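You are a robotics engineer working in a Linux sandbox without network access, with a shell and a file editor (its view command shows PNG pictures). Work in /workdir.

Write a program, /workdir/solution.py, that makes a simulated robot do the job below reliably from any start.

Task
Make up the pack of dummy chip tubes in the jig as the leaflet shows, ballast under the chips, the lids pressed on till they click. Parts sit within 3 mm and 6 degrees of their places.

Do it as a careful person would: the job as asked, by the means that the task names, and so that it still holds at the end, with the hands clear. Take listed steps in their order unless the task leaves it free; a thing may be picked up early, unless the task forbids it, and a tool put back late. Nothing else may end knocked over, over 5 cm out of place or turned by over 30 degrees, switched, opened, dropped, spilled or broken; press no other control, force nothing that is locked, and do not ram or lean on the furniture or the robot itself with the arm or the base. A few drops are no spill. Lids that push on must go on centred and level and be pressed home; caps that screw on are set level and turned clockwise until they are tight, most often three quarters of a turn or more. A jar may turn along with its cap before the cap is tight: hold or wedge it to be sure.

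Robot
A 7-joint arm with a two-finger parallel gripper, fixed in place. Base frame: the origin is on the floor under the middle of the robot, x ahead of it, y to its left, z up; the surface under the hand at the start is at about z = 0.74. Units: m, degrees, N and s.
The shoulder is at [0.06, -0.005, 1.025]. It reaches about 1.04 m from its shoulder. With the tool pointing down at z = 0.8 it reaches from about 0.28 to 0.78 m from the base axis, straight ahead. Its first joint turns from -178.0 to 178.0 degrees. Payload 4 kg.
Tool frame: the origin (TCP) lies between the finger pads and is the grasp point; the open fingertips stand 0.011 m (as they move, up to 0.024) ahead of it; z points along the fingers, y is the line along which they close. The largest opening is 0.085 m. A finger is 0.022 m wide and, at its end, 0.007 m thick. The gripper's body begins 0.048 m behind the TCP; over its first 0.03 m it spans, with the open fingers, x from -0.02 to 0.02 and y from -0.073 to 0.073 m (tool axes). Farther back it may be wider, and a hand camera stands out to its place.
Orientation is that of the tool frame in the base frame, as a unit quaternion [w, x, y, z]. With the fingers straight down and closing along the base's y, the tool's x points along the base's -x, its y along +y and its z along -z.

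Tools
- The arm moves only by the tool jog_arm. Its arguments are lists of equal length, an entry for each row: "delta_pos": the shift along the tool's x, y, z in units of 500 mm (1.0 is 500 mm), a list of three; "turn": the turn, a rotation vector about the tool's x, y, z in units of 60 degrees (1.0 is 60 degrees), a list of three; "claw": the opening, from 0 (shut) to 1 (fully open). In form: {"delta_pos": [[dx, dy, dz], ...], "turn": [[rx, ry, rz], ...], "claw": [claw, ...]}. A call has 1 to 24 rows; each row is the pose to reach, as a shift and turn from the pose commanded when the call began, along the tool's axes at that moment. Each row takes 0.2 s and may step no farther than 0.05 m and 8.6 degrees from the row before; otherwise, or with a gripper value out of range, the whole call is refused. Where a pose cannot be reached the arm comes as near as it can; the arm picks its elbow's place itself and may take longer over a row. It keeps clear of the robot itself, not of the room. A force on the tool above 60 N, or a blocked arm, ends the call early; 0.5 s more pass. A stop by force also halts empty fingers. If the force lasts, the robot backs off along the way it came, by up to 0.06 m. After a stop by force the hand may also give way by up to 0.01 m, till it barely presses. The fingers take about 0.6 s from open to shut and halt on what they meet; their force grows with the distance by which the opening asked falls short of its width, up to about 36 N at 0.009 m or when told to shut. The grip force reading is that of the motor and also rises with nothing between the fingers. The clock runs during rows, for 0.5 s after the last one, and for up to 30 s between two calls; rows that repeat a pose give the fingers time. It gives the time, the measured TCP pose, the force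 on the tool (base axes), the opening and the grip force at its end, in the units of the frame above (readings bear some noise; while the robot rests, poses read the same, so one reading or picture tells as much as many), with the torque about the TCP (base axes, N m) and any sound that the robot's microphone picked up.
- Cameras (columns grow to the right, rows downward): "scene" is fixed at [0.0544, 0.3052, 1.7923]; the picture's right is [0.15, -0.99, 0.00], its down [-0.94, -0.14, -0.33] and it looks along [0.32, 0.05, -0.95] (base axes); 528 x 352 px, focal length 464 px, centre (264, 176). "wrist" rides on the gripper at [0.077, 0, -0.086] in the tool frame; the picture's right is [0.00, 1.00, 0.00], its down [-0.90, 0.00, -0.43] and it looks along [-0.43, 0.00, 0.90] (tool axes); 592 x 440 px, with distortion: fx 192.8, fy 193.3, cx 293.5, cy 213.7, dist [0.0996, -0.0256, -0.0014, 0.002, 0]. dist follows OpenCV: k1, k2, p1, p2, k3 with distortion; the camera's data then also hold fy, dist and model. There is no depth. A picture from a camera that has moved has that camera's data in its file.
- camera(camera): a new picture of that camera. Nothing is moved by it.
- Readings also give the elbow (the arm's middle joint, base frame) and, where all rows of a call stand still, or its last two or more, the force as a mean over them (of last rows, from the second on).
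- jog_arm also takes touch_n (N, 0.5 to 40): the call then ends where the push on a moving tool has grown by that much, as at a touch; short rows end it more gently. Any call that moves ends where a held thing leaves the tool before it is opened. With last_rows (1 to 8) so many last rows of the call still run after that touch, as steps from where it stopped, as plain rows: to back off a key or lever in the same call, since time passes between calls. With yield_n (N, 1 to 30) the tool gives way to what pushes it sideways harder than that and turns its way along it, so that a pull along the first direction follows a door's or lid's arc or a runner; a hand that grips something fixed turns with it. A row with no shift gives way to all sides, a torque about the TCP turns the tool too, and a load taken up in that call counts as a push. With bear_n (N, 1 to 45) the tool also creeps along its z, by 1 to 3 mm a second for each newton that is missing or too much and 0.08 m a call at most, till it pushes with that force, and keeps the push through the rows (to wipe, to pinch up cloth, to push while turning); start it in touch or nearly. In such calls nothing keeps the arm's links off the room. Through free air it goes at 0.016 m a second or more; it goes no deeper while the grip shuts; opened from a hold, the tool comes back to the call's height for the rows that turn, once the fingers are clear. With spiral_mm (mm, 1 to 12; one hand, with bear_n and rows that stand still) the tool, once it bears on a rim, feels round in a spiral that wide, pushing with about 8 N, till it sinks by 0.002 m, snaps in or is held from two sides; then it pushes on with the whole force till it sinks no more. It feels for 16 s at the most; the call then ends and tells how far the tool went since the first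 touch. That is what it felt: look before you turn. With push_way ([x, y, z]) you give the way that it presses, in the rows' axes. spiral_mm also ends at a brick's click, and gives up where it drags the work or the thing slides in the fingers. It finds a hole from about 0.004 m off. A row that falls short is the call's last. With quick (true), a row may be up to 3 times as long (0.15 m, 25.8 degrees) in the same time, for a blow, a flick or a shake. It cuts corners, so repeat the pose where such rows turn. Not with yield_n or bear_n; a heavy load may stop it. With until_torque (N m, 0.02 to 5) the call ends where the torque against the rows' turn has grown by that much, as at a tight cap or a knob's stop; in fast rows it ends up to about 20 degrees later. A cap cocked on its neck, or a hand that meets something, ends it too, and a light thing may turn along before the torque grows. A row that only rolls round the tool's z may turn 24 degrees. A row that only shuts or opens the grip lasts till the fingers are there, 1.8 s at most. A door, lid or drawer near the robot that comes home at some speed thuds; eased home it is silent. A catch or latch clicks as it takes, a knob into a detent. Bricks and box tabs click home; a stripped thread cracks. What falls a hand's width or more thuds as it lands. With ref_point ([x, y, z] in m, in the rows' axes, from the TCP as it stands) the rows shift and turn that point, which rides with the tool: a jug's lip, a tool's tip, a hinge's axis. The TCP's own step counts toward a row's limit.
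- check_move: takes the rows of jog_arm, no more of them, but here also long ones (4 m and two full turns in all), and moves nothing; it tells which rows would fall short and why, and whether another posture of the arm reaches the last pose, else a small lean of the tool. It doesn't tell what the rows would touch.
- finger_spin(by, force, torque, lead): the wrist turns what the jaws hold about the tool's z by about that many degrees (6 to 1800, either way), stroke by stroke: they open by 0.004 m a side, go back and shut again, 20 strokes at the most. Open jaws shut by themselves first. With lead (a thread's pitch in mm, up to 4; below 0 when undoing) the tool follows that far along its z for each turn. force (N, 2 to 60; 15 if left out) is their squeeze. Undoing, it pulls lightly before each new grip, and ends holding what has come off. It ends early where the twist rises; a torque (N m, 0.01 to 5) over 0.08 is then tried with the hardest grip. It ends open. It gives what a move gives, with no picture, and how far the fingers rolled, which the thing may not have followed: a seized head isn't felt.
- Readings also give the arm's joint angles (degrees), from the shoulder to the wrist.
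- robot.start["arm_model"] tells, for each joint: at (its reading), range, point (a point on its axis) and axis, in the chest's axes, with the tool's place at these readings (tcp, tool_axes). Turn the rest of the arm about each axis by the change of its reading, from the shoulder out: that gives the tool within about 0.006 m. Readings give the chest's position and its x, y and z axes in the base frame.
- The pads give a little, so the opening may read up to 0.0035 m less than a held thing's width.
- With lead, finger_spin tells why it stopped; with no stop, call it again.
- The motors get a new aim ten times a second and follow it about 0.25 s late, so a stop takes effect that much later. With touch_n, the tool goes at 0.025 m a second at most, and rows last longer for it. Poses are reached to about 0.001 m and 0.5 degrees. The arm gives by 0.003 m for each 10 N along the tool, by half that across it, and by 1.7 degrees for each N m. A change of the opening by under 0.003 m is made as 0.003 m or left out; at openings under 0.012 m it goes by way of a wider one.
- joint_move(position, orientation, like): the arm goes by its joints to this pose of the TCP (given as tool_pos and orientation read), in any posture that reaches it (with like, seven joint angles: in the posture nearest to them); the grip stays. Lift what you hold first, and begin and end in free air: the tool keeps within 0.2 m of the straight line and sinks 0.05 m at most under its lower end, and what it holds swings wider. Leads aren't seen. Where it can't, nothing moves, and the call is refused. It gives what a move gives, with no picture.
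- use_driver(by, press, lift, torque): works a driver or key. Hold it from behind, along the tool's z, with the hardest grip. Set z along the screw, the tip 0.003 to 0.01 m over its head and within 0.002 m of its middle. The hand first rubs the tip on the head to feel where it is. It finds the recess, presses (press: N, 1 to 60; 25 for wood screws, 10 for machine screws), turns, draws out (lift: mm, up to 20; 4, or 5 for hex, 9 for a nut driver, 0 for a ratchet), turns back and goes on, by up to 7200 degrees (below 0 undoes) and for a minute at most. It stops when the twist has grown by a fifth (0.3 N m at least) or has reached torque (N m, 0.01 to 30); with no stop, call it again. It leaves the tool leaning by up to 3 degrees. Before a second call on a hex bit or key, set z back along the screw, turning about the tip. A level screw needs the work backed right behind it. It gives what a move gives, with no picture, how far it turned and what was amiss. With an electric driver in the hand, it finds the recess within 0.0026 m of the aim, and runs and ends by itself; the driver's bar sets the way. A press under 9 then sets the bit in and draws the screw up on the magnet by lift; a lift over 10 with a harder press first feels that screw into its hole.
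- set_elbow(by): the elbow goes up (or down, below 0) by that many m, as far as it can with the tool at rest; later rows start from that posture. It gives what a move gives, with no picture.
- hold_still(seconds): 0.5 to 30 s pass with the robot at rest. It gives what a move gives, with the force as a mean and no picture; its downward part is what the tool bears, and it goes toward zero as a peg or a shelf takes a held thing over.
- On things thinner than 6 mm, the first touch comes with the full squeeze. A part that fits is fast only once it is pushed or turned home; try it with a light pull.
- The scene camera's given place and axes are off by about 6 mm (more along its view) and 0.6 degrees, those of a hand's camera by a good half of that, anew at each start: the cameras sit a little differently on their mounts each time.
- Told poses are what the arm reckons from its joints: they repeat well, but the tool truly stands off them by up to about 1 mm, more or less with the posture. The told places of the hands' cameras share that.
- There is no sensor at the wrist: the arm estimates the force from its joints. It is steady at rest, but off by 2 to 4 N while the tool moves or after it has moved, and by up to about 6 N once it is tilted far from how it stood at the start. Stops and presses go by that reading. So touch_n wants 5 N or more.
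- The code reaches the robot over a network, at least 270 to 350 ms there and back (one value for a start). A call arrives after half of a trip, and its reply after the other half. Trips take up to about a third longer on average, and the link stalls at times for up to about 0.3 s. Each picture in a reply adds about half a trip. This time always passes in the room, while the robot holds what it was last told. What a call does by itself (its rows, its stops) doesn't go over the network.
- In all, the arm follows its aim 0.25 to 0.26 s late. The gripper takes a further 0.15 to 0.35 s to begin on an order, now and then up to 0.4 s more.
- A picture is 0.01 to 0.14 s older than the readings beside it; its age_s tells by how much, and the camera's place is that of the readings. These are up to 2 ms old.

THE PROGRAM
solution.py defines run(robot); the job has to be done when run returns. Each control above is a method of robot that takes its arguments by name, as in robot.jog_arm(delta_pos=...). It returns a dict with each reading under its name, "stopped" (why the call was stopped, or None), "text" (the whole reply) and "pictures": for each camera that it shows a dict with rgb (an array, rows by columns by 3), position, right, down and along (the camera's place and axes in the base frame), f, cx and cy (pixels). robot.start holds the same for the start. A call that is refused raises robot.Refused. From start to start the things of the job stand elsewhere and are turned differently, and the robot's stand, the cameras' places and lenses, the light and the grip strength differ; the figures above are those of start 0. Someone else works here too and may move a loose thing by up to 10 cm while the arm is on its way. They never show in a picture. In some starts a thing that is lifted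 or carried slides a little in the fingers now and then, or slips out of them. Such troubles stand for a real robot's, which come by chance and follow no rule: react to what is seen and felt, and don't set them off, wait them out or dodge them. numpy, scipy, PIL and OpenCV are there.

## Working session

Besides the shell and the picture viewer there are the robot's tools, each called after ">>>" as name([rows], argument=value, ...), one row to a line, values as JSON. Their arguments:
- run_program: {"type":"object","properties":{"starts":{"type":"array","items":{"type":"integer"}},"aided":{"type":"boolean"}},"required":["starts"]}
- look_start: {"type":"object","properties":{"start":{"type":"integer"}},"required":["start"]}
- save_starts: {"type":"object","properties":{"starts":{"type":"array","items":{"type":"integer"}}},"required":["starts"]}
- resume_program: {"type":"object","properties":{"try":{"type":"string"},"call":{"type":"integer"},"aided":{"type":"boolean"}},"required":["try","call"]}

Start 0 reads:
time_s: 0.0
tool_pos: [0.4665, 0.2137, 1.0229]
orientation: [0.0, 0.0, 1.0, 0.0]
wrist_force: [0.0, 0.0, 0.0]
moment: [0.0, 0.0, 0.0]
opening: 0.0851
gripper_force: 0.0
joint angles: [4.5, 25.9, -35.8, 82.7, 15.2, 76.3, 138.9]
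elbow: [0.2399, 0.0079, 1.4051]
chest position: [-0.0, 0.0002, 1.0247]
chest axes: [[1.0, 0.0002, 0.0], [-0.0002, 1.0, 0.0], [0.0, 0.0, 1.0]]
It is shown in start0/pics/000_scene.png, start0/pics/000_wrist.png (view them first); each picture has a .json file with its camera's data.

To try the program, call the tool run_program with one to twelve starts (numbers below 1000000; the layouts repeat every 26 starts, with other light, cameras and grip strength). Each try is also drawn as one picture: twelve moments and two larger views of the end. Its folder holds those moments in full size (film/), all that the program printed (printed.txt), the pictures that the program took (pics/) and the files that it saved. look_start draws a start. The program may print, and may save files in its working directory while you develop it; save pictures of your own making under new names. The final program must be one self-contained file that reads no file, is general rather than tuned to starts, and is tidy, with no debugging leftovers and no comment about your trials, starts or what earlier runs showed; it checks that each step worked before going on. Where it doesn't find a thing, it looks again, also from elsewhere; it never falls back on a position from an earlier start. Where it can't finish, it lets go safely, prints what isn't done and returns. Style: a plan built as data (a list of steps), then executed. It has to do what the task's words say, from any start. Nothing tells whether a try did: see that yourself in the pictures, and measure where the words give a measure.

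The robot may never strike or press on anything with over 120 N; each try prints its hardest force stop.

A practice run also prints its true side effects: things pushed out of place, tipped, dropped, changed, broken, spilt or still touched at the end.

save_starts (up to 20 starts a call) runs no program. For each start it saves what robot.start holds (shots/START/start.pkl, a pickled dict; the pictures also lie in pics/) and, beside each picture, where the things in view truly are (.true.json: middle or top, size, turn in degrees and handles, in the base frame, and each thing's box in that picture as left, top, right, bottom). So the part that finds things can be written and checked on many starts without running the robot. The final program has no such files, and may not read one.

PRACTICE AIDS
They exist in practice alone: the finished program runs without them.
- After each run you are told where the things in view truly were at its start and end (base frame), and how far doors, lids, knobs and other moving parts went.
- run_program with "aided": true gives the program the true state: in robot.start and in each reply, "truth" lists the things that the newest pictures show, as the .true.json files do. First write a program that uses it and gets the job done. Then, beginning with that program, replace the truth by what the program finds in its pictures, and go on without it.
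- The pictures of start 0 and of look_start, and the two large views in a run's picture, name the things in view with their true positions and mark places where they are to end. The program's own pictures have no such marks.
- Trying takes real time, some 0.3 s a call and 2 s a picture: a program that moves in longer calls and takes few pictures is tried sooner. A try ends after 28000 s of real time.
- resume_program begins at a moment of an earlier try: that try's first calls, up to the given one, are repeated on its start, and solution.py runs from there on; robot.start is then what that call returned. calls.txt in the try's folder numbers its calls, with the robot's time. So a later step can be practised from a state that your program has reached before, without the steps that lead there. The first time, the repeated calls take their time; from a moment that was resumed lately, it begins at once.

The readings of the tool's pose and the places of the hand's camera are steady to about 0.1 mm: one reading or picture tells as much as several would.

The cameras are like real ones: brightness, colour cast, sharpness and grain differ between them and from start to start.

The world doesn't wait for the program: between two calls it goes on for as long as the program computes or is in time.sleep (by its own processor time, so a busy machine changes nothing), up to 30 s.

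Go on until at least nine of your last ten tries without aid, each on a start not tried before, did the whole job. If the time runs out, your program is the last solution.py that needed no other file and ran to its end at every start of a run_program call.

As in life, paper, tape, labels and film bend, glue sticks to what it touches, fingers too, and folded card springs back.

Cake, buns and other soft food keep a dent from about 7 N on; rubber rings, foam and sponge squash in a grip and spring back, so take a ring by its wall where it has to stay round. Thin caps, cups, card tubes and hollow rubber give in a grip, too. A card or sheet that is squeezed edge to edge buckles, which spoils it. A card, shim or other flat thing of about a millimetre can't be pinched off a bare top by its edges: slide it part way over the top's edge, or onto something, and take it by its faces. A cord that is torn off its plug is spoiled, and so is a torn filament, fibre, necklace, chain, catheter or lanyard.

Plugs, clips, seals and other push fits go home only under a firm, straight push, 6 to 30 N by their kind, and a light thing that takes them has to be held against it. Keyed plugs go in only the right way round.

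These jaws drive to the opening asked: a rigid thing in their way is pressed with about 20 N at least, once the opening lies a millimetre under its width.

```bash
cd /workdir; ls -laR . | head -50; cat start0/pics/*.json
```

```text
.:
total 16
drwxr-xr-x  4 agent agent 4096 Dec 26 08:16 .
drwxr-xr-x 22 root  root  4096 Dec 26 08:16 ..
drwxr-xr-x  2 agent agent 4096 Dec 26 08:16 pics
drwxr-xr-x  3 agent agent 4096 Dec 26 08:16 start0

./pics:
total 8
drwxr-xr-x 2 agent agent 4096 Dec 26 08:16 .
drwxr-xr-x 4 agent agent 4096 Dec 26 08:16 ..

./start0:
total 12
drwxr-xr-x 3 agent agent 4096 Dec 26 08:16 .
drwxr-xr-x 4 agent agent 4096 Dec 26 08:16 ..
drwxr-xr-x 2 agent agent 4096 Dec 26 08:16 pics

./start0/pics:
total 772
drwxr-xr-x 2 agent agent   4096 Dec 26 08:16 .
drwxr-xr-x 3 agent agent   4096 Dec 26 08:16 ..
-rw-r--r-- 1 agent agent    198 Jan  1  1970 000_scene.json
-rw-r--r-- 1 agent agent 332286 Jan  1  1970 000_scene.png
-rw-r--r-- 1 agent agent    273 Jan  1  1970 000_wrist.json
-rw-r--r-- 1 agent agent 435949 Jan  1  1970 000_wrist.png
{"position": [0.0544, 0.3052, 1.7923], "right": [0.1457, -0.9893, 0.0], "down": [-0.9356, -0.1378, -0.3251], "along": [0.3216, 0.0474, -0.9457], "f": 463.7, "cx": 264.0, "cy": 176.0, "age_s": 0.066}{"position": [0.39, 0.2128, 1.1099], "right": [-0.0006, 1.0, -0.0006], "down": [0.9023, 0.0009, 0.4312], "along": [0.4312, -0.0003, -0.9023], "f": 192.8, "cx": 293.5, "cy": 213.7, "fy": 193.3, "dist": [0.0996, -0.0256, -0.0014, 0.002, 0], "model": "radial", "age_s": 0.081}
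```

View /workdir/start0/pics/000_scene.png

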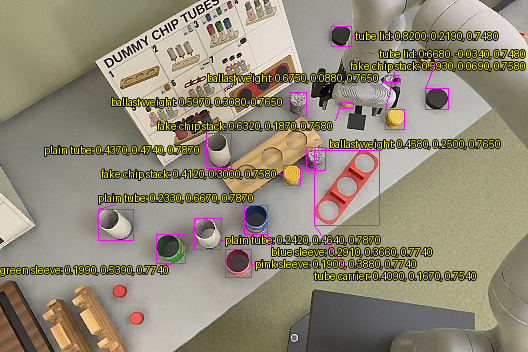

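View /workdir/start0/pics/000_wrist.png

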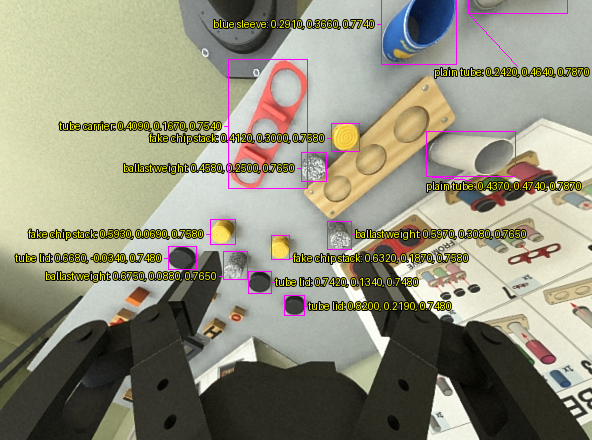

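>>> save_starts(starts=[0,1,2,3,4,5,6,7,8,9,10,11,12,13,14,15,16,17,18,19])

```text
shots/0: start.pkl, pics/000_scene.true.json, pics/000_wrist.true.json
shots/1: start.pkl, pics/000_scene.true.json, pics/000_wrist.true.json
shots/2: start.pkl, pics/000_scene.true.json, pics/000_wrist.true.json
shots/3: start.pkl, pics/000_scene.true.json, pics/000_wrist.true.json
shots/4: start.pkl, pics/000_scene.true.json, pics/000_wrist.true.json
shots/5: start.pkl, pics/000_scene.true.json, pics/000_wrist.true.json
shots/6: start.pkl, pics/000_scene.true.json, pics/000_wrist.true.json
shots/7: start.pkl, pics/000_scene.true.json, pics/000_wrist.true.json
shots/8: start.pkl, pics/000_scene.true.json, pics/000_wrist.true.json
shots/9: start.pkl, pics/000_scene.true.json, pics/000_wrist.true.json
shots/10: start.pkl, pics/000_scene.true.json, pics/000_wrist.true.json
shots/11: start.pkl, pics/000_scene.true.json, pics/000_wrist.true.json
shots/12: start.pkl, pics/000_scene.true.json, pics/000_wrist.true.json
shots/13: start.pkl, pics/000_scene.true.json, pics/000_wrist.true.json
shots/14: start.pkl, pics/000_scene.true.json, pics/000_wrist.true.json
shots/15: start.pkl, pics/000_scene.true.json, pics/000_wrist.true.json
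shots/16: start.pkl, pics/000_scene.true.json, pics/000_wrist.true.json
shots/17: start.pkl, pics/000_scene.true.json, pics/000_wrist.true.json
shots/18: start.pkl, pics/000_scene.true.json, pics/000_wrist.true.json
shots/19: start.pkl, pics/000_scene.true.json, pics/000_wrist.true.json
```

>>> look_start(start=1)

```text
time_s: 0.0
tool_pos: [0.4991, -0.2154, 0.9878]
orientation: [0.0, 0.001, 1.0, 0.0]
wrist_force: [0.0, 0.0, 0.0]
moment: [0.0, 0.0, 0.0]
opening: 0.0853
gripper_force: 0.0
joint angles: [-4.5, 29.3, 35.0, 82.8, -17.0, 73.2, -139.0]
elbow: [0.2682, -0.023, 1.3899]
chest position: [0.0001, 0.0002, 1.0247]
chest axes: [[1.0, -0.0004, 0.0], [0.0004, 1.0, 0.0], [0.0, 0.0, 1.0]]
pictures: runs/002_start1/pics/000_scene.png, runs/002_start1/pics/000_wrist.png
```

>>> save_starts(starts=[20,21,22,23,24,25,26,27,28,29,30,31,32,33,34,35,36,37,38,39])

```text
shots/20: start.pkl, pics/000_scene.true.json, pics/000_wrist.true.json
shots/21: start.pkl, pics/000_scene.true.json, pics/000_wrist.true.json
shots/22: start.pkl, pics/000_scene.true.json, pics/000_wrist.true.json
shots/23: start.pkl, pics/000_scene.true.json, pics/000_wrist.true.json
shots/24: start.pkl, pics/000_scene.true.json, pics/000_wrist.true.json
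shots/25: start.pkl, pics/000_scene.true.json, pics/000_wrist.true.json
shots/26: start.pkl, pics/000_scene.true.json, pics/000_wrist.true.json
shots/27: start.pkl, pics/000_scene.true.json, pics/000_wrist.true.json
shots/28: start.pkl, pics/000_scene.true.json, pics/000_wrist.true.json
shots/29: start.pkl, pics/000_scene.true.json, pics/000_wrist.true.json
shots/30: start.pkl, pics/000_scene.true.json, pics/000_wrist.true.json
shots/31: start.pkl, pics/000_scene.true.json, pics/000_wrist.true.json
shots/32: start.pkl, pics/000_scene.true.json, pics/000_wrist.true.json
shots/33: start.pkl, pics/000_scene.true.json, pics/000_wrist.true.json
shots/34: start.pkl, pics/000_scene.true.json, pics/000_wrist.true.json
shots/35: start.pkl, pics/000_scene.true.json, pics/000_wrist.true.json
shots/36: start.pkl, pics/000_scene.true.json, pics/000_wrist.true.json
shots/37: start.pkl, pics/000_scene.true.json, pics/000_wrist.true.json
shots/38: start.pkl, pics/000_scene.true.json, pics/000_wrist.true.json
shots/39: start.pkl, pics/000_scene.true.json, pics/000_wrist.true.json
```

```bash
cd /workdir; ls -R shots/0; cat shots/0/pics/*.true.json; python3 -c "
import pickle
d=pickle.load(open('shots/0/start.pkl','rb'))
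for k,v in d.items():
    if k=='pictures':
        for c,p in v.items():
            print(c,{a:(b if a!='rgb' else b.shape) for a,b in p.items()})
    else: print(k,v)
"; nproc; free -g; python3 -c "import cv2, scipy, numpy; print(cv2.__version__, scipy.__version__, numpy.__version__)"; pip list 2>/dev/null
```

```text
shots/0:
pics
start.pkl

shots/0/pics:
000_scene.json
000_scene.png
000_scene.true.json
000_wrist.json
000_wrist.png
000_wrist.true.json
{"time_s": 0.0, "things": [{"name": "plain tube", "centre": [0.233, 0.667, 0.787], "size": [0.051, 0.051, 0.095], "yaw": 154.0, "tilt": 0, "foot_top_z": [0.74, 0.835], "box": [98, 209, 133, 240]}, {"name": "pink sleeve", "centre": [0.19, 0.388, 0.774], "size": [0.051, 0.051, 0.068], "yaw": 117.0, "tilt": 0, "foot_top_z": [0.74, 0.808], "box": [225, 249, 251, 277]}, {"name": "ballast weight", "centre": [0.597, 0.308, 0.765], "size": [0.039, 0.039, 0.05], "yaw": 108.0, "tilt": 0, "foot_top_z": [0.74, 0.79], "box": [289, 92, 306, 115]}, {"name": "fake chip stack", "centre": [0.412, 0.3, 0.758], "size": [0.039, 0.039, 0.036], "yaw": 131.0, "tilt": 0, "foot_top_z": [0.74, 0.776], "box": [283, 165, 300, 185]}, {"name": "plain tube", "centre": [0.437, 0.474, 0.787], "size": [0.051, 0.051, 0.095], "yaw": 173.0, "tilt": 0, "foot_top_z": [0.74, 0.835], "box": [206, 133, 231, 168]}, {"name": "green sleeve", "centre": [0.199, 0.539, 0.774], "size": [0.051, 0.051, 0.068], "yaw": -156.0, "tilt": 0, "foot_top_z": [0.74, 0.808], "box": [156, 234, 185, 263]}, {"name": "ballast weight", "centre": [0.675, 0.088, 0.765], "size": [0.039, 0.039, 0.05], "yaw": 56.0, "tilt": 0, "foot_top_z": [0.74, 0.79], "box": [385, 75, 398, 82]}, {"name": "fake chip stack", "centre": [0.632, 0.187, 0.758], "size": [0.039, 0.039, 0.036], "yaw": 93.0, "tilt":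 0, "foot_top_z": [0.74, 0.776], "box": [339, 102, 353, 108]}, {"name": "plain tube", "centre": [0.242, 0.464, 0.787], "size": [0.051, 0.051, 0.095], "yaw": -124.0, "tilt": 0, "foot_top_z": [0.74, 0.835], "box": [194, 218, 221, 249]}, {"name": "blue sleeve", "centre": [0.291, 0.366, 0.774], "size": [0.051, 0.051, 0.068], "yaw": -95.0, "tilt": 0, "foot_top_z": [0.74, 0.808], "box": [244, 205, 267, 234]}, {"name": "ballast weight", "centre": [0.458, 0.25, 0.765], "size": [0.039, 0.039, 0.05], "yaw": 138.0, "tilt": 0, "foot_top_z": [0.74, 0.79], "box": [306, 147, 325, 170]}, {"name": "fake chip stack", "centre": [0.593, 0.069, 0.758], "size": [0.039, 0.039, 0.036], "yaw": -115.0, "tilt": 0, "foot_top_z": [0.74, 0.776], "box": [385, 109, 404, 129]}, {"name": "tube carrier", "centre": [0.409, 0.167, 0.754], "size": [0.208, 0.058, 0.028], "yaw": 150.0, "tilt": 0, "foot_top_z": [0.74, 0.768], "box": [314, 150, 379, 225]}, {"name": "tube lid", "centre": [0.668, -0.034, 0.748], "size": [0.052, 0.052, 0.016], "yaw": -162.0, "tilt": 0, "foot_top_z": [0.74, 0.756], "box": [425, 88, 448, 109]}, {"name": "tube lid", "centre": [0.82, 0.219, 0.748], "size": [0.052, 0.052, 0.016], "yaw": -61.0, "tilt": 0, "foot_top_z": [0.74, 0.756], "box": [331, 26, 351, 46]}, {"name": "tube lid", "centre": [0.742, 0.134, 0.748], "size": [0.052, 0.052, 0.016], "yaw": -154.0, "tilt": 0, "foot_top_z": [0.74, 0.756]}]}{"time_s": 0.0, "things": [{"name": "plain tube", "centre": [0.233, 0.667, 0.787], "size": [0.051, 0.051, 0.095], "yaw": 154.0, "tilt": 0, "foot_top_z": [0.74, 0.835]}, {"name": "pink sleeve", "centre": [0.19, 0.388, 0.774], "size": [0.051, 0.051, 0.068], "yaw": 117.0, "tilt": 0, "foot_top_z": [0.74, 0.808]}, {"name": "ballast weight", "centre": [0.597, 0.308, 0.765], "size": [0.039, 0.039, 0.05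], "yaw": 108.0, "tilt": 0, "foot_top_z": [0.74, 0.79], "box": [327, 221, 351, 249]}, {"name": "fake chip stack", "centre": [0.412, 0.3, 0.758], "size": [0.039, 0.039, 0.036], "yaw": 131.0, "tilt": 0, "foot_top_z": [0.74, 0.776], "box": [331, 123, 359, 151]}, {"name": "plain tube", "centre": [0.437, 0.474, 0.787], "size": [0.051, 0.051, 0.095], "yaw": 173.0, "tilt": 0, "foot_top_z": [0.74, 0.835], "box": [426, 131, 515, 176]}, {"name": "green sleeve", "centre": [0.199, 0.539, 0.774], "size": [0.051, 0.051, 0.068], "yaw": -156.0, "tilt": 0, "foot_top_z": [0.74, 0.808]}, {"name": "ballast weight", "centre": [0.675, 0.088, 0.765], "size": [0.039, 0.039, 0.05], "yaw": 56.0, "tilt": 0, "foot_top_z": [0.74, 0.79], "box": [223, 251, 247, 279]}, {"name": "fake chip stack", "centre": [0.632, 0.187, 0.758], "size": [0.039, 0.039, 0.036], "yaw": 93.0, "tilt": 0, "foot_top_z": [0.74, 0.776], "box": [271, 235, 289, 259]}, {"name": "plain tube", "centre": [0.242, 0.464, 0.787], "size": [0.051, 0.051, 0.095], "yaw": -124.0, "tilt": 0, "foot_top_z": [0.74, 0.835], "box": [468, -35, 567, 13]}, {"name": "blue sleeve", "centre": [0.291, 0.366, 0.774], "size": [0.051, 0.051, 0.068], "yaw": -95.0, "tilt": 0, "foot_top_z": [0.74, 0.808], "box": [381, -18, 456, 64]}, {"name": "ballast weight", "centre": [0.458, 0.25, 0.765], "size": [0.039, 0.039, 0.05], "yaw": 138.0, "tilt": 0, "foot_top_z": [0.74, 0.79], "box": [301, 152, 326, 181]}, {"name": "fake chip stack", "centre": [0.593, 0.069, 0.758], "size": [0.039, 0.039, 0.036], "yaw": -115.0, "tilt": 0, "foot_top_z": [0.74, 0.776], "box": [210, 219, 235, 244]}, {"name": "tube carrier", "centre": [0.409, 0.167, 0.754], "size": [0.208, 0.058, 0.028], "yaw": 150.0, "tilt": 0, "foot_top_z": [0.74, 0.768], "box": [228, 59, 307, 188]}, {"name": "tube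 lid", "centre": [0.668, -0.034, 0.748], "size": [0.052, 0.052, 0.016], "yaw": -162.0, "tilt": 0, "foot_top_z": [0.74, 0.756], "box": [168, 246, 196, 269]}, {"name": "tube lid", "centre": [0.82, 0.219, 0.748], "size": [0.052, 0.052, 0.016], "yaw": -61.0, "tilt": 0, "foot_top_z": [0.74, 0.756], "box": [284, 295, 304, 315]}, {"name": "tube lid", "centre": [0.742, 0.134, 0.748], "size": [0.052, 0.052, 0.016], "yaw": -154.0, "tilt": 0, "foot_top_z": [0.74, 0.756], "box": [248, 271, 271, 293]}]}stopped None
text time_s: 0.0
tool_pos: [0.4665, 0.2137, 1.0229]
orientation: [0.0, 0.0, 1.0, 0.0]
wrist_force: [0.0, 0.0, 0.0]
moment: [0.0, 0.0, 0.0]
opening: 0.0851
gripper_force: 0.0
joint angles: [4.5, 25.9, -35.8, 82.7, 15.2, 76.3, 138.9]
elbow: [0.2399, 0.0079, 1.4051]
chest position: [-0.0, 0.0002, 1.0247]
chest axes: [[1.0, 0.0002, 0.0], [-0.0002, 1.0, 0.0], [0.0, 0.0, 1.0]]
time_s 0.0
tool_pos [0.4665, 0.2137, 1.0229]
orientation [0.0, 0.0, 1.0, 0.0]
wrist_force [0.0, 0.0, 0.0]
moment [0.0, 0.0, 0.0]
opening 0.0851
gripper_force 0.0
joint angles [4.5, 25.9, -35.8, 82.7, 15.2, 76.3, 138.9]
elbow [0.2399, 0.0079, 1.4051]
chest position [-0.0, 0.0002, 1.0247]
chest axes [[1.0, 0.0002, 0.0], [-0.0002, 1.0, 0.0], [0.0, 0.0, 1.0]]
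scene {'position': array([0.0544, 0.3052, 1.7923]), 'right': array([ 0.1457, -0.9893,  0.    ]), 'down': array([-0.9356, -0.1378, -0.3251]), 'along': array([ 0.3216,  0.0474, -0.9457]), 'f': 463.7, 'cx': 264.0, 'cy': 176.0, 'age_s': 0.066, 'rgb': (352, 528, 3)}
wrist {'position': array([0.39  , 0.2128, 1.1099]), 'right': array([-6.e-04,  1.e+00, -6.e-04]), 'down': array([9.023e-01, 9.000e-04, 4.312e-01]), 'along': array([ 4.312e-01, -3.000e-04, -9.023e-01]), 'f': 192.8, 'cx': 293.5, 'cy': 213.7, 'fy': 193.3, 'dist': array([ 0.0996, -0.0256, -0.0014,  0.002 ,  0.    ]), 'model': 'radial', 'age_s': 0.081, 'rgb': (440, 592, 3)}
arm_model {'at': [4.48, 25.89, -35.76, 82.65, 15.22, 76.3, 138.89], 'range': [[-175.0, 175.0], [-126.0, 126.0], [-175.0, 175.0], [2.0, 145.0], [-175.0, 175.0], [-117.0, 117.0], [-175.0, 175.0]], 'point': [[0.06, 0.0, -0.1284], [0.0604, -0.0054, 0.0], [0.1525, -0.0045, 0.1893], [0.2404, 0.0075, 0.3801], [0.3892, 0.1456, 0.3325], [0.4667, 0.2134, 0.3075], [0.4666, 0.2135, 0.14]], 'axis': [[0.0, 0.0, 1.0], [-0.0782, 0.9969, 0.0], [-0.4354, -0.0341, -0.8996], [-0.5875, 0.7679, 0.2552], [-0.7322, -0.6387, 0.2364], [-0.6573, 0.7536, 0.0001], [-0.0003, -0.0003, 1.0]], 'slides': [False, False, False, False, False, False, False], 'tcp': [0.4666, 0.2136, -0.002], 'tool_axes': [[-1.0, 0.0002, -0.0003], [0.0002, 1.0, 0.0003], [0.0003, 0.0003, -1.0]]}
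2
               total        used        free      shared  buff/cache   available
Mem:               3           0           3           0           0           3
Swap:              0           0           0
4.12.0 1.16.1 2.3.5
```

View /workdir/runs/002_start1/pics/000_scene.png

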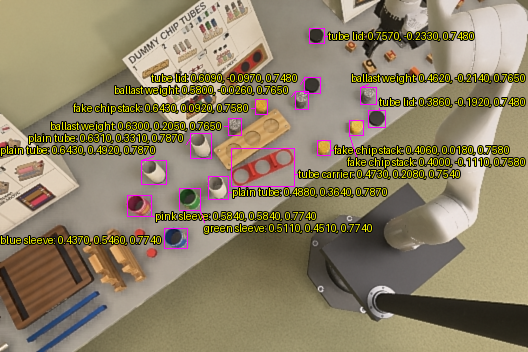

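```bash
cd /workdir; mkdir -p tmp; cat > tmp/mont.py <<'E'
import pickle, numpy as np, cv2, json
for g in range(0,27,9):
    ims=[]
    for s in range(g,g+9):
        d=pickle.load(open(f'shots/{s}/start.pkl','rb'))
        im=d['pictures']['scene']['rgb'][:,:,::-1].copy()
        cv2.putText(im,str(s),(5,20),0,0.7,(0,0,255),2)
        ims.append(im)
        p=d['pictures']['scene']
        print(s,im.shape,d['tool_pos'],d['orientation'],p['position'],p['along'],p['f'],d['pictures']['wrist']['f'], d['chest position'])
    cv2.imwrite(f'tmp/m{g}.png',np.vstack([np.hstack(ims[i:i+3]) for i in (0,3,6)]))
E
python3 tmp/mont.py
```

```text
0 (352, 528, 3) [0.4665, 0.2137, 1.0229] [0.0, 0.0, 1.0, 0.0] [0.0544 0.3052 1.7923] [ 0.3216  0.0474 -0.9457] 463.7 192.8 [-0.0, 0.0002, 1.0247]
1 (352, 528, 3) [0.4991, -0.2154, 0.9878] [0.0, 0.001, 1.0, 0.0] [0.1846 0.4074 1.8292] [ 0.2435 -0.1794 -0.9532] 356.5 192.8 [0.0001, 0.0002, 1.0247]
2 (352, 528, 3) [0.4461, 0.1125, 1.0656] [0.0, 0.001, 1.0, 0.0] [0.1293 0.3376 2.1643] [ 0.2547 -0.0455 -0.966 ] 483.6 192.8 [0.0, 0.0001, 1.0249]
3 (352, 528, 3) [0.4436, -0.1401, 1.0793] [0.0, -0.001, 1.0, -0.001] [ 0.5445 -0.6485  1.3902] [ 0.0511  0.8043 -0.592 ] 391.1 192.8 [0.0001, 0.0001, 1.0249]
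4 (352, 528, 3) [0.4729, -0.0056, 1.0214] [0.0, 0.0, 1.0, 0.0] [0.2806 0.4551 1.8328] [ 0.1195 -0.1607 -0.9797] 295.3 192.8 [-0.0, 0.0, 1.025]
5 (352, 528, 3) [0.3029, 0.3119, 1.0458] [0.0, 0.0, 1.0, 0.0] [0.2997 0.0765 1.8005] [ 0.2317  0.1056 -0.967 ] 480.8 192.8 [0.0001, 0.0, 1.0249]
6 (352, 528, 3) [0.4304, -0.2039, 1.0874] [0.0, 0.002, 1.0, 0.0] [0.2752 0.2324 1.8639] [ 0.1909 -0.006  -0.9816] 398.3 192.8 [0.0001, -0.0, 1.0247]
7 (352, 528, 3) [0.483, 0.2492, 1.0647] [0.0, 0.0, 1.0, 0.0] [ 0.3373 -0.068   1.7833] [ 0.1259  0.2356 -0.9637] 354.0 192.8 [-0.0, -0.0, 1.0249]
8 (352, 528, 3) [0.4777, -0.0887, 1.0616] [0.0, 0.002, 1.0, 0.0] [0.333  0.2435 1.8378] [ 0.2292 -0.0549 -0.9718] 326.0 192.8 [-0.0001, 0.0002, 1.0248]
9 (352, 528, 3) [0.5387, -0.0718, 1.0211] [0.001, 0.0, 1.0, 0.0] [0.3151 0.2164 1.8025] [ 0.1419 -0.0198 -0.9897] 386.3 192.8 [-0.0, -0.0001, 1.0249]
10 (352, 528, 3) [0.4921, -0.0731, 1.0874] [0.0, 0.0, 1.0, 0.0] [0.1205 0.3113 2.1077] [ 0.2958 -0.0584 -0.9535] 483.6 192.8 [-0.0001, -0.0001, 1.0247]
11 (352, 528, 3) [0.505, -0.0103, 0.9817] [0.001, 0.0, 1.0, 0.0] [0.328  0.5152 1.7566] [ 0.1213 -0.1994 -0.9724] 354.9 192.8 [0.0001, 0.0, 1.0247]
12 (352, 528, 3) [0.3367, 0.2946, 1.0646] [0.0, 0.0, 1.0, 0.0] [0.3971 0.5349 1.7581] [ 0.1285 -0.227  -0.9654] 350.5 192.8 [0.0001, 0.0, 1.0248]
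13 (352, 528, 3) [0.5418, 0.0394, 0.9965] [0.0, 0.0, 1.0, 0.0] [0.3924 0.304  1.7796] [ 0.1772 -0.1348 -0.9749] 352.4 192.8 [0.0001, 0.0, 1.0249]
14 (352, 528, 3) [0.5022, 0.0784, 1.0196] [0.001, 0.0, 1.0, 0.0] [0.1128 0.1074 1.7139] [ 0.2077  0.2911 -0.9339] 427.8 192.8 [0.0001, -0.0001, 1.0249]
15 (352, 528, 3) [0.213, 0.3667, 1.0241] [-0.001, 0.0, 1.0, 0.0] [0.1364 0.1258 2.1244] [ 0.0848  0.2859 -0.9545] 483.6 192.8 [-0.0002, -0.0, 1.0247]
16 (352, 528, 3) [0.4303, 0.1077, 1.0887] [0.001, 0.002, 1.0, 0.001] [0.2417 0.419  1.7969] [ 0.2868 -0.1791 -0.9411] 316.6 192.8 [-0.0, 0.0002, 1.0248]
17 (352, 528, 3) [0.4465, 0.1077, 1.0606] [0.0, 0.001, 1.0, 0.0] [0.2947 0.485  1.8123] [ 0.1697 -0.196  -0.9658] 381.7 192.8 [-0.0, -0.0002, 1.0249]
18 (352, 528, 3) [0.3846, -0.286, 1.0427] [0.0, 0.001, 1.0, 0.0] [0.0826 0.381  2.1448] [ 0.3023 -0.1361 -0.9434] 483.6 192.8 [0.0001, -0.0001, 1.0249]
19 (352, 528, 3) [0.4833, 0.2485, 1.0737] [0.0, 0.001, 1.0, 0.0] [-0.0653 -1.1769  1.7574] [ 0.3835  0.7502 -0.5386] 483.6 192.8 [-0.0, -0.0002, 1.0248]
20 (352, 528, 3) [0.4207, -0.2576, 1.0882] [0.0, 0.001, 1.0, 0.0] [0.3245 0.1608 1.8579] [ 0.1508 -0.0277 -0.9882] 382.1 192.8 [0.0001, -0.0002, 1.025]
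21 (352, 528, 3) [0.1901, 0.3906, 1.0839] [0.0, 0.0, 1.0, 0.0] [0.3404 0.1002 1.814 ] [ 0.0218  0.2869 -0.9577] 320.3 192.8 [-0.0001, 0.0001, 1.0248]
22 (352, 528, 3) [0.2504, 0.3857, 1.0617] [0.0, 0.0, 1.0, 0.0] [0.3228 0.8417 1.6151] [ 0.2064 -0.4979 -0.8423] 382.6 192.8 [0.0001, -0.0001, 1.0246]
23 (352, 528, 3) [0.5432, -0.016, 0.9819] [0.0, 0.0, 1.0, 0.0] [0.2533 0.364  1.827 ] [ 0.1634 -0.0721 -0.9839] 359.2 192.8 [0.0, -0.0001, 1.025]
24 (352, 528, 3) [0.3208, 0.3305, 1.0821] [0.001, 0.0, 1.0, 0.001] [0.3427 0.1575 1.8263] [ 0.2025  0.0881 -0.9753] 442.2 192.8 [-0.0002, 0.0, 1.025]
25 (352, 528, 3) [0.4421, -0.1258, 1.0459] [-0.001, 0.002, 1.0, 0.0] [0.286  0.4474 1.7518] [ 0.3019 -0.233  -0.9244] 302.2 192.8 [0.0, 0.0001, 1.0248]
26 (352, 528, 3) [0.3028, 0.3643, 1.0501] [0.0, 0.0, 1.0, 0.0] [0.2305 0.1089 1.8308] [ 0.1214  0.1647 -0.9789] 426.2 192.8 [0.0002, -0.0, 1.0248]
```

View /workdir/tmp/m0.png

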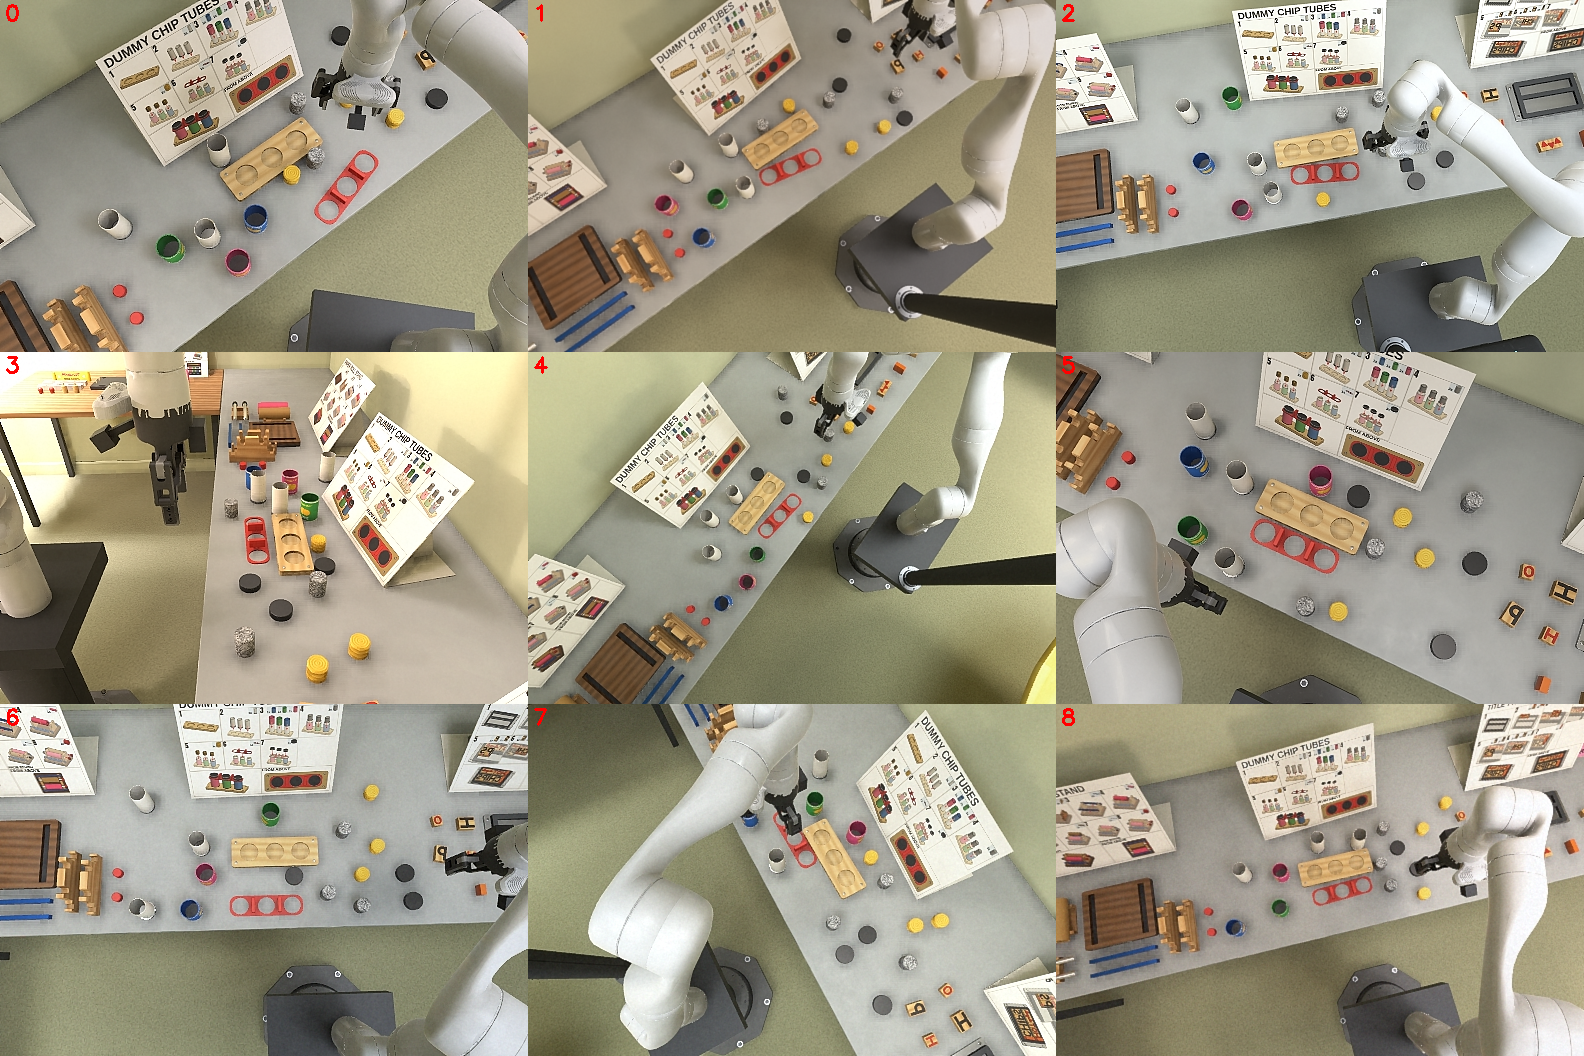

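View /workdir/tmp/m9.png

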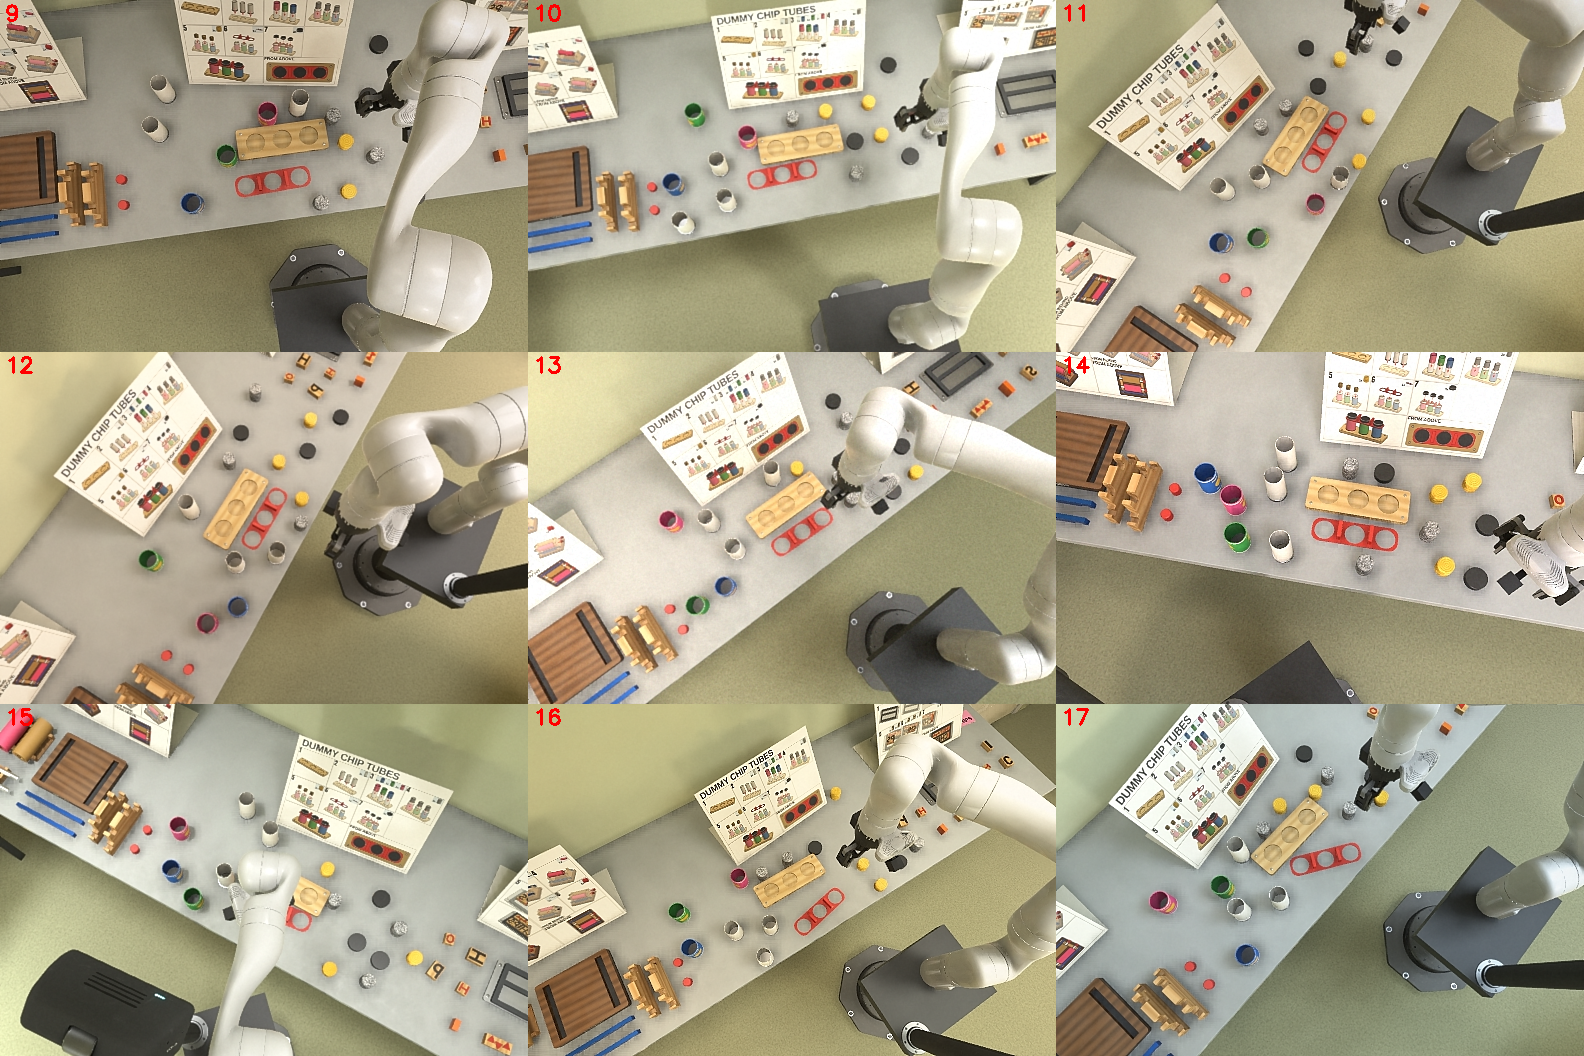

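View /workdir/tmp/m18.png

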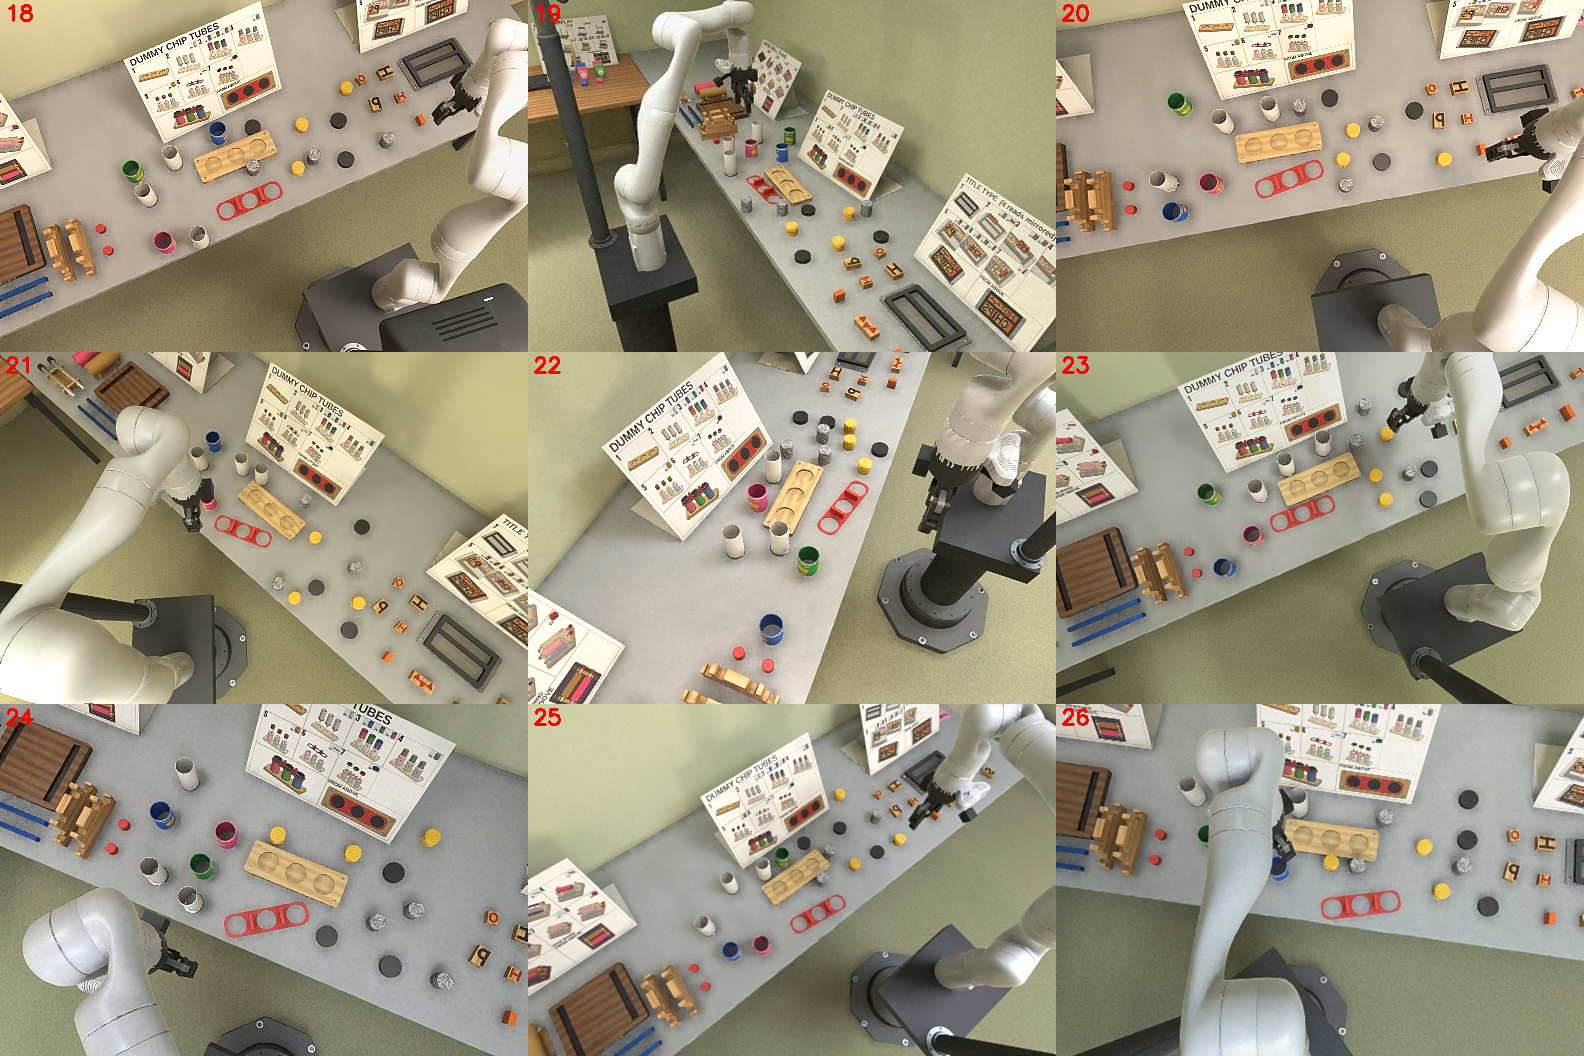

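```bash
cd /workdir; cat > tmp/tr.py <<'E'
import json, numpy as np, collections
names=collections.Counter()
for s in range(40):
    T={}
    for c in ('scene','wrist'):
        for t in json.load(open(f'shots/{s}/pics/000_{c}.true.json'))['things']:
            T[(t['name'],tuple(t['centre']))]=t
    for t in T.values(): names[(t['name'],tuple(t['size']),tuple(t['foot_top_z']))]+=1
    P=np.array([t['centre'][:2] for t in T.values() if 'carrier' not in t['name'] and any(k in t['name'] for k in ('tube','sleeve','ballast','chip'))])
    D=np.linalg.norm(P[:,None]-P[None],axis=2)+np.eye(len(P))
    r=np.linalg.norm(P,axis=1)
    car=[(t['centre'][:2],t['yaw']) for t in T.values() if 'carrier' in t['name']]
    print(s,len(T),'mind %.3f'%D.min(),'r %.2f %.2f'%(r.min(),r.max()),'ang',np.degrees(np.arctan2(P[:,1],P[:,0])).min().round(),np.degrees(np.arctan2(P[:,1],P[:,0])).max().round(),car)
for k,v in names.items(): print(k,v)
E
python3 tmp/tr.py
```

```text
0 16 mind 0.068 r 0.43 0.85 ang -3.0 71.0 [([0.409, 0.167], 150.0)]
1 16 mind 0.077 r 0.41 0.83 ang -26.0 51.0 [([0.473, 0.208], 78.0)]
2 16 mind 0.099 r 0.41 0.98 ang -12.0 52.0 [([0.486, 0.267], -96.0)]
3 16 mind 0.077 r 0.55 0.98 ang -18.0 40.0 [([0.575, 0.206], -89.0)]
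4 16 mind 0.077 r 0.42 0.79 ang -21.0 56.0 [([0.47, 0.267], -96.0)]
5 16 mind 0.070 r 0.41 0.86 ang -19.0 47.0 [([0.49, 0.237], -90.0)]
6 16 mind 0.083 r 0.41 0.91 ang -27.0 53.0 [([0.413, 0.209], -90.0)]
7 16 mind 0.075 r 0.51 0.86 ang -26.0 43.0 [([0.545, 0.296], -89.0)]
8 16 mind 0.081 r 0.48 0.82 ang -24.0 45.0 [([0.534, 0.126], -88.0)]
9 16 mind 0.077 r 0.38 0.86 ang -30.0 43.0 [([0.456, 0.171], 92.0)]
10 16 mind 0.079 r 0.49 0.89 ang -20.0 51.0 [([0.537, 0.25], 91.0)]
11 16 mind 0.081 r 0.42 0.83 ang -19.0 48.0 [([0.485, 0.2], -89.0)]
12 16 mind 0.077 r 0.48 0.91 ang -18.0 50.0 [([0.529, 0.262], -90.0)]
13 16 mind 0.080 r 0.53 0.93 ang -26.0 41.0 [([0.572, 0.14], 88.0)]
14 16 mind 0.076 r 0.45 0.77 ang 11.0 75.0 [([0.392, 0.357], 135.0)]
15 16 mind 0.073 r 0.42 0.80 ang 18.0 90.0 [([0.26, 0.426], -38.0)]
16 16 mind 0.079 r 0.38 0.89 ang -27.0 50.0 [([0.421, 0.2], 101.0)]
17 16 mind 0.063 r 0.49 0.95 ang -21.0 50.0 [([0.494, 0.215], -124.0)]
18 16 mind 0.060 r 0.47 0.87 ang -25.0 49.0 [([0.47, 0.247], -90.0)]
19 16 mind 0.066 r 0.44 0.92 ang -23.0 43.0 [([0.53, 0.202], -85.0)]
20 16 mind 0.070 r 0.46 0.92 ang -26.0 50.0 [([0.506, 0.218], -79.0)]
21 16 mind 0.069 r 0.45 0.80 ang 7.0 85.0 [([0.277, 0.424], -26.0)]
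22 16 mind 0.069 r 0.40 0.78 ang -10.0 53.0 [([0.429, 0.207], -104.0)]
23 16 mind 0.070 r 0.38 0.86 ang -12.0 54.0 [([0.489, 0.32], -92.0)]
24 16 mind 0.087 r 0.50 0.91 ang -24.0 46.0 [([0.484, 0.203], -56.0)]
25 16 mind 0.082 r 0.52 0.84 ang -23.0 44.0 [([0.466, 0.202], 82.0)]
26 16 mind 0.068 r 0.43 0.85 ang -3.0 71.0 [([0.409, 0.167], 150.0)]
27 16 mind 0.077 r 0.41 0.83 ang -26.0 51.0 [([0.473, 0.208], 78.0)]
28 16 mind 0.099 r 0.41 0.98 ang -12.0 52.0 [([0.486, 0.267], -96.0)]
29 16 mind 0.077 r 0.55 0.98 ang -18.0 40.0 [([0.575, 0.206], -89.0)]
30 16 mind 0.077 r 0.42 0.79 ang -21.0 56.0 [([0.47, 0.267], -96.0)]
31 16 mind 0.070 r 0.41 0.86 ang -19.0 47.0 [([0.49, 0.237], -90.0)]
32 16 mind 0.083 r 0.41 0.91 ang -27.0 53.0 [([0.413, 0.209], -90.0)]
33 16 mind 0.075 r 0.51 0.86 ang -26.0 43.0 [([0.545, 0.296], -89.0)]
34 16 mind 0.081 r 0.48 0.82 ang -24.0 45.0 [([0.534, 0.126], -88.0)]
35 16 mind 0.077 r 0.38 0.86 ang -30.0 43.0 [([0.456, 0.171], 92.0)]
36 16 mind 0.079 r 0.49 0.89 ang -20.0 51.0 [([0.537, 0.25], 91.0)]
37 16 mind 0.081 r 0.42 0.83 ang -19.0 48.0 [([0.485, 0.201], -89.0)]
38 16 mind 0.077 r 0.48 0.91 ang -18.0 50.0 [([0.529, 0.262], -90.0)]
39 16 mind 0.080 r 0.53 0.93 ang -26.0 41.0 [([0.572, 0.14], 88.0)]
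('plain tube', (0.051, 0.051, 0.095), (0.74, 0.835)) 120
('pink sleeve', (0.051, 0.051, 0.068), (0.74, 0.808)) 40
('ballast weight', (0.039, 0.039, 0.05), (0.74, 0.79)) 120
('fake chip stack', (0.039, 0.039, 0.036), (0.74, 0.776)) 120
('green sleeve', (0.051, 0.051, 0.068), (0.74, 0.808)) 40
('blue sleeve', (0.051, 0.051, 0.068), (0.74, 0.808)) 40
('tube carrier', (0.208, 0.058, 0.028), (0.74, 0.768)) 40
('tube lid', (0.052, 0.052, 0.016), (0.74, 0.756)) 120
```

```bash
cd /workdir; cat > solution.py <<'E'
import numpy as np, cv2, pickle
from scipy.spatial.transform import Rotation as Rot, Slerp

def Rq(q): return Rot.from_quat([q[1],q[2],q[3],q[0]]).as_matrix()
def frame(yaw, tilt=0.0):
    # tool down; tool -x along yaw; tilt leans fingers toward yaw
    R0=np.array([[-1,0,0],[0,1,0],[0,0,-1.]])
    return Rot.from_euler('z',yaw,degrees=True).as_matrix()@Rot.from_euler('y',-tilt,degrees=True).as_matrix()@R0

class A:
    def __init__(s,robot):
        s.r=robot; s.last=robot.start
        s.p=np.array(s.last['tool_pos']); s.R=Rq(s.last['orientation']); s.claw=1.0
    def go(s,p,R,step=0.04,**kw):
        p=np.array(p,float)
        rv=Rot.from_matrix(s.R.T@R).as_rotvec()
        n=max(1,int(np.ceil(max(np.linalg.norm(p-s.p)/step,np.degrees(np.linalg.norm(rv))/8))))
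        p0,R0=s.p.copy(),s.R.copy()
        W=[(p0+(p-p0)*i/n,R0@Rot.from_rotvec(rv*i/n).as_matrix()) for i in range(1,n+1)]
        while W:
            w,W=W[:24],W[24:]
            s.last=s.r.jog_arm(delta_pos=[(s.R.T@(a-s.p)/0.5).tolist() for a,b in w],turn=[(np.degrees(Rot.from_matrix(s.R.T@b).as_rotvec())/60).tolist() for a,b in w],claw=[s.claw]*len(w),**kw)
            s.p,s.R=w[-1]
            print(s.last['text'], list(s.last.keys()), list(s.last.get('pictures',{}).keys()))
def run(robot):
    a=A(robot)
    n=np.array([np.cos(np.radians(38)),np.sin(np.radians(38)),0])
    j=np.array([0.475,0.335,0.74])
    k=0
    def shot():
        nonlocal k
        r=robot.camera(camera='wrist'); print(r['text'])
        pickle.dump(r,open(f'w{k}.pkl','wb')); k+=1
    a.go(j+[0,0,0.25],frame(38)); shot()
    a.go(j+[0,0,0.15],frame(38)); shot()
    a.go(j+n*0.03+[0,0,0.2],frame(38,25)); shot()
    a.go(j+n*0.03+[0,0,0.26],frame(38+180,0)); shot()
    a.go(j+n*0.05+[0,0,0.22],frame(38+180,-60)); shot()
    robot.camera(camera='scene')
E
```

```text
(no output)
```

```bash
cd /workdir; cat > tmp/leaf.py <<'E'
import pickle, numpy as np, cv2
ims=[]
for s,box in ((0,(90,0,310,170)),(5,(190,0,430,140)),(24,(240,0,460,150)),(14,(250,0,470,120))):
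    d=pickle.load(open(f'shots/{s}/start.pkl','rb'))
    im=d['pictures']['scene']['rgb'][:,:,::-1]
    c=np.zeros((170,240,3),np.uint8); x=im[box[1]:box[3],box[0]:box[2]]; c[:x.shape[0],:x.shape[1]]=x
    ims.append(cv2.resize(c,None,fx=3.3,fy=3.3,interpolation=cv2.INTER_CUBIC))
cv2.imwrite('tmp/a.png',np.vstack([np.hstack(ims[:2]),np.hstack(ims[2:])]))
E
python3 tmp/leaf.py
```

```text
(no output)
```

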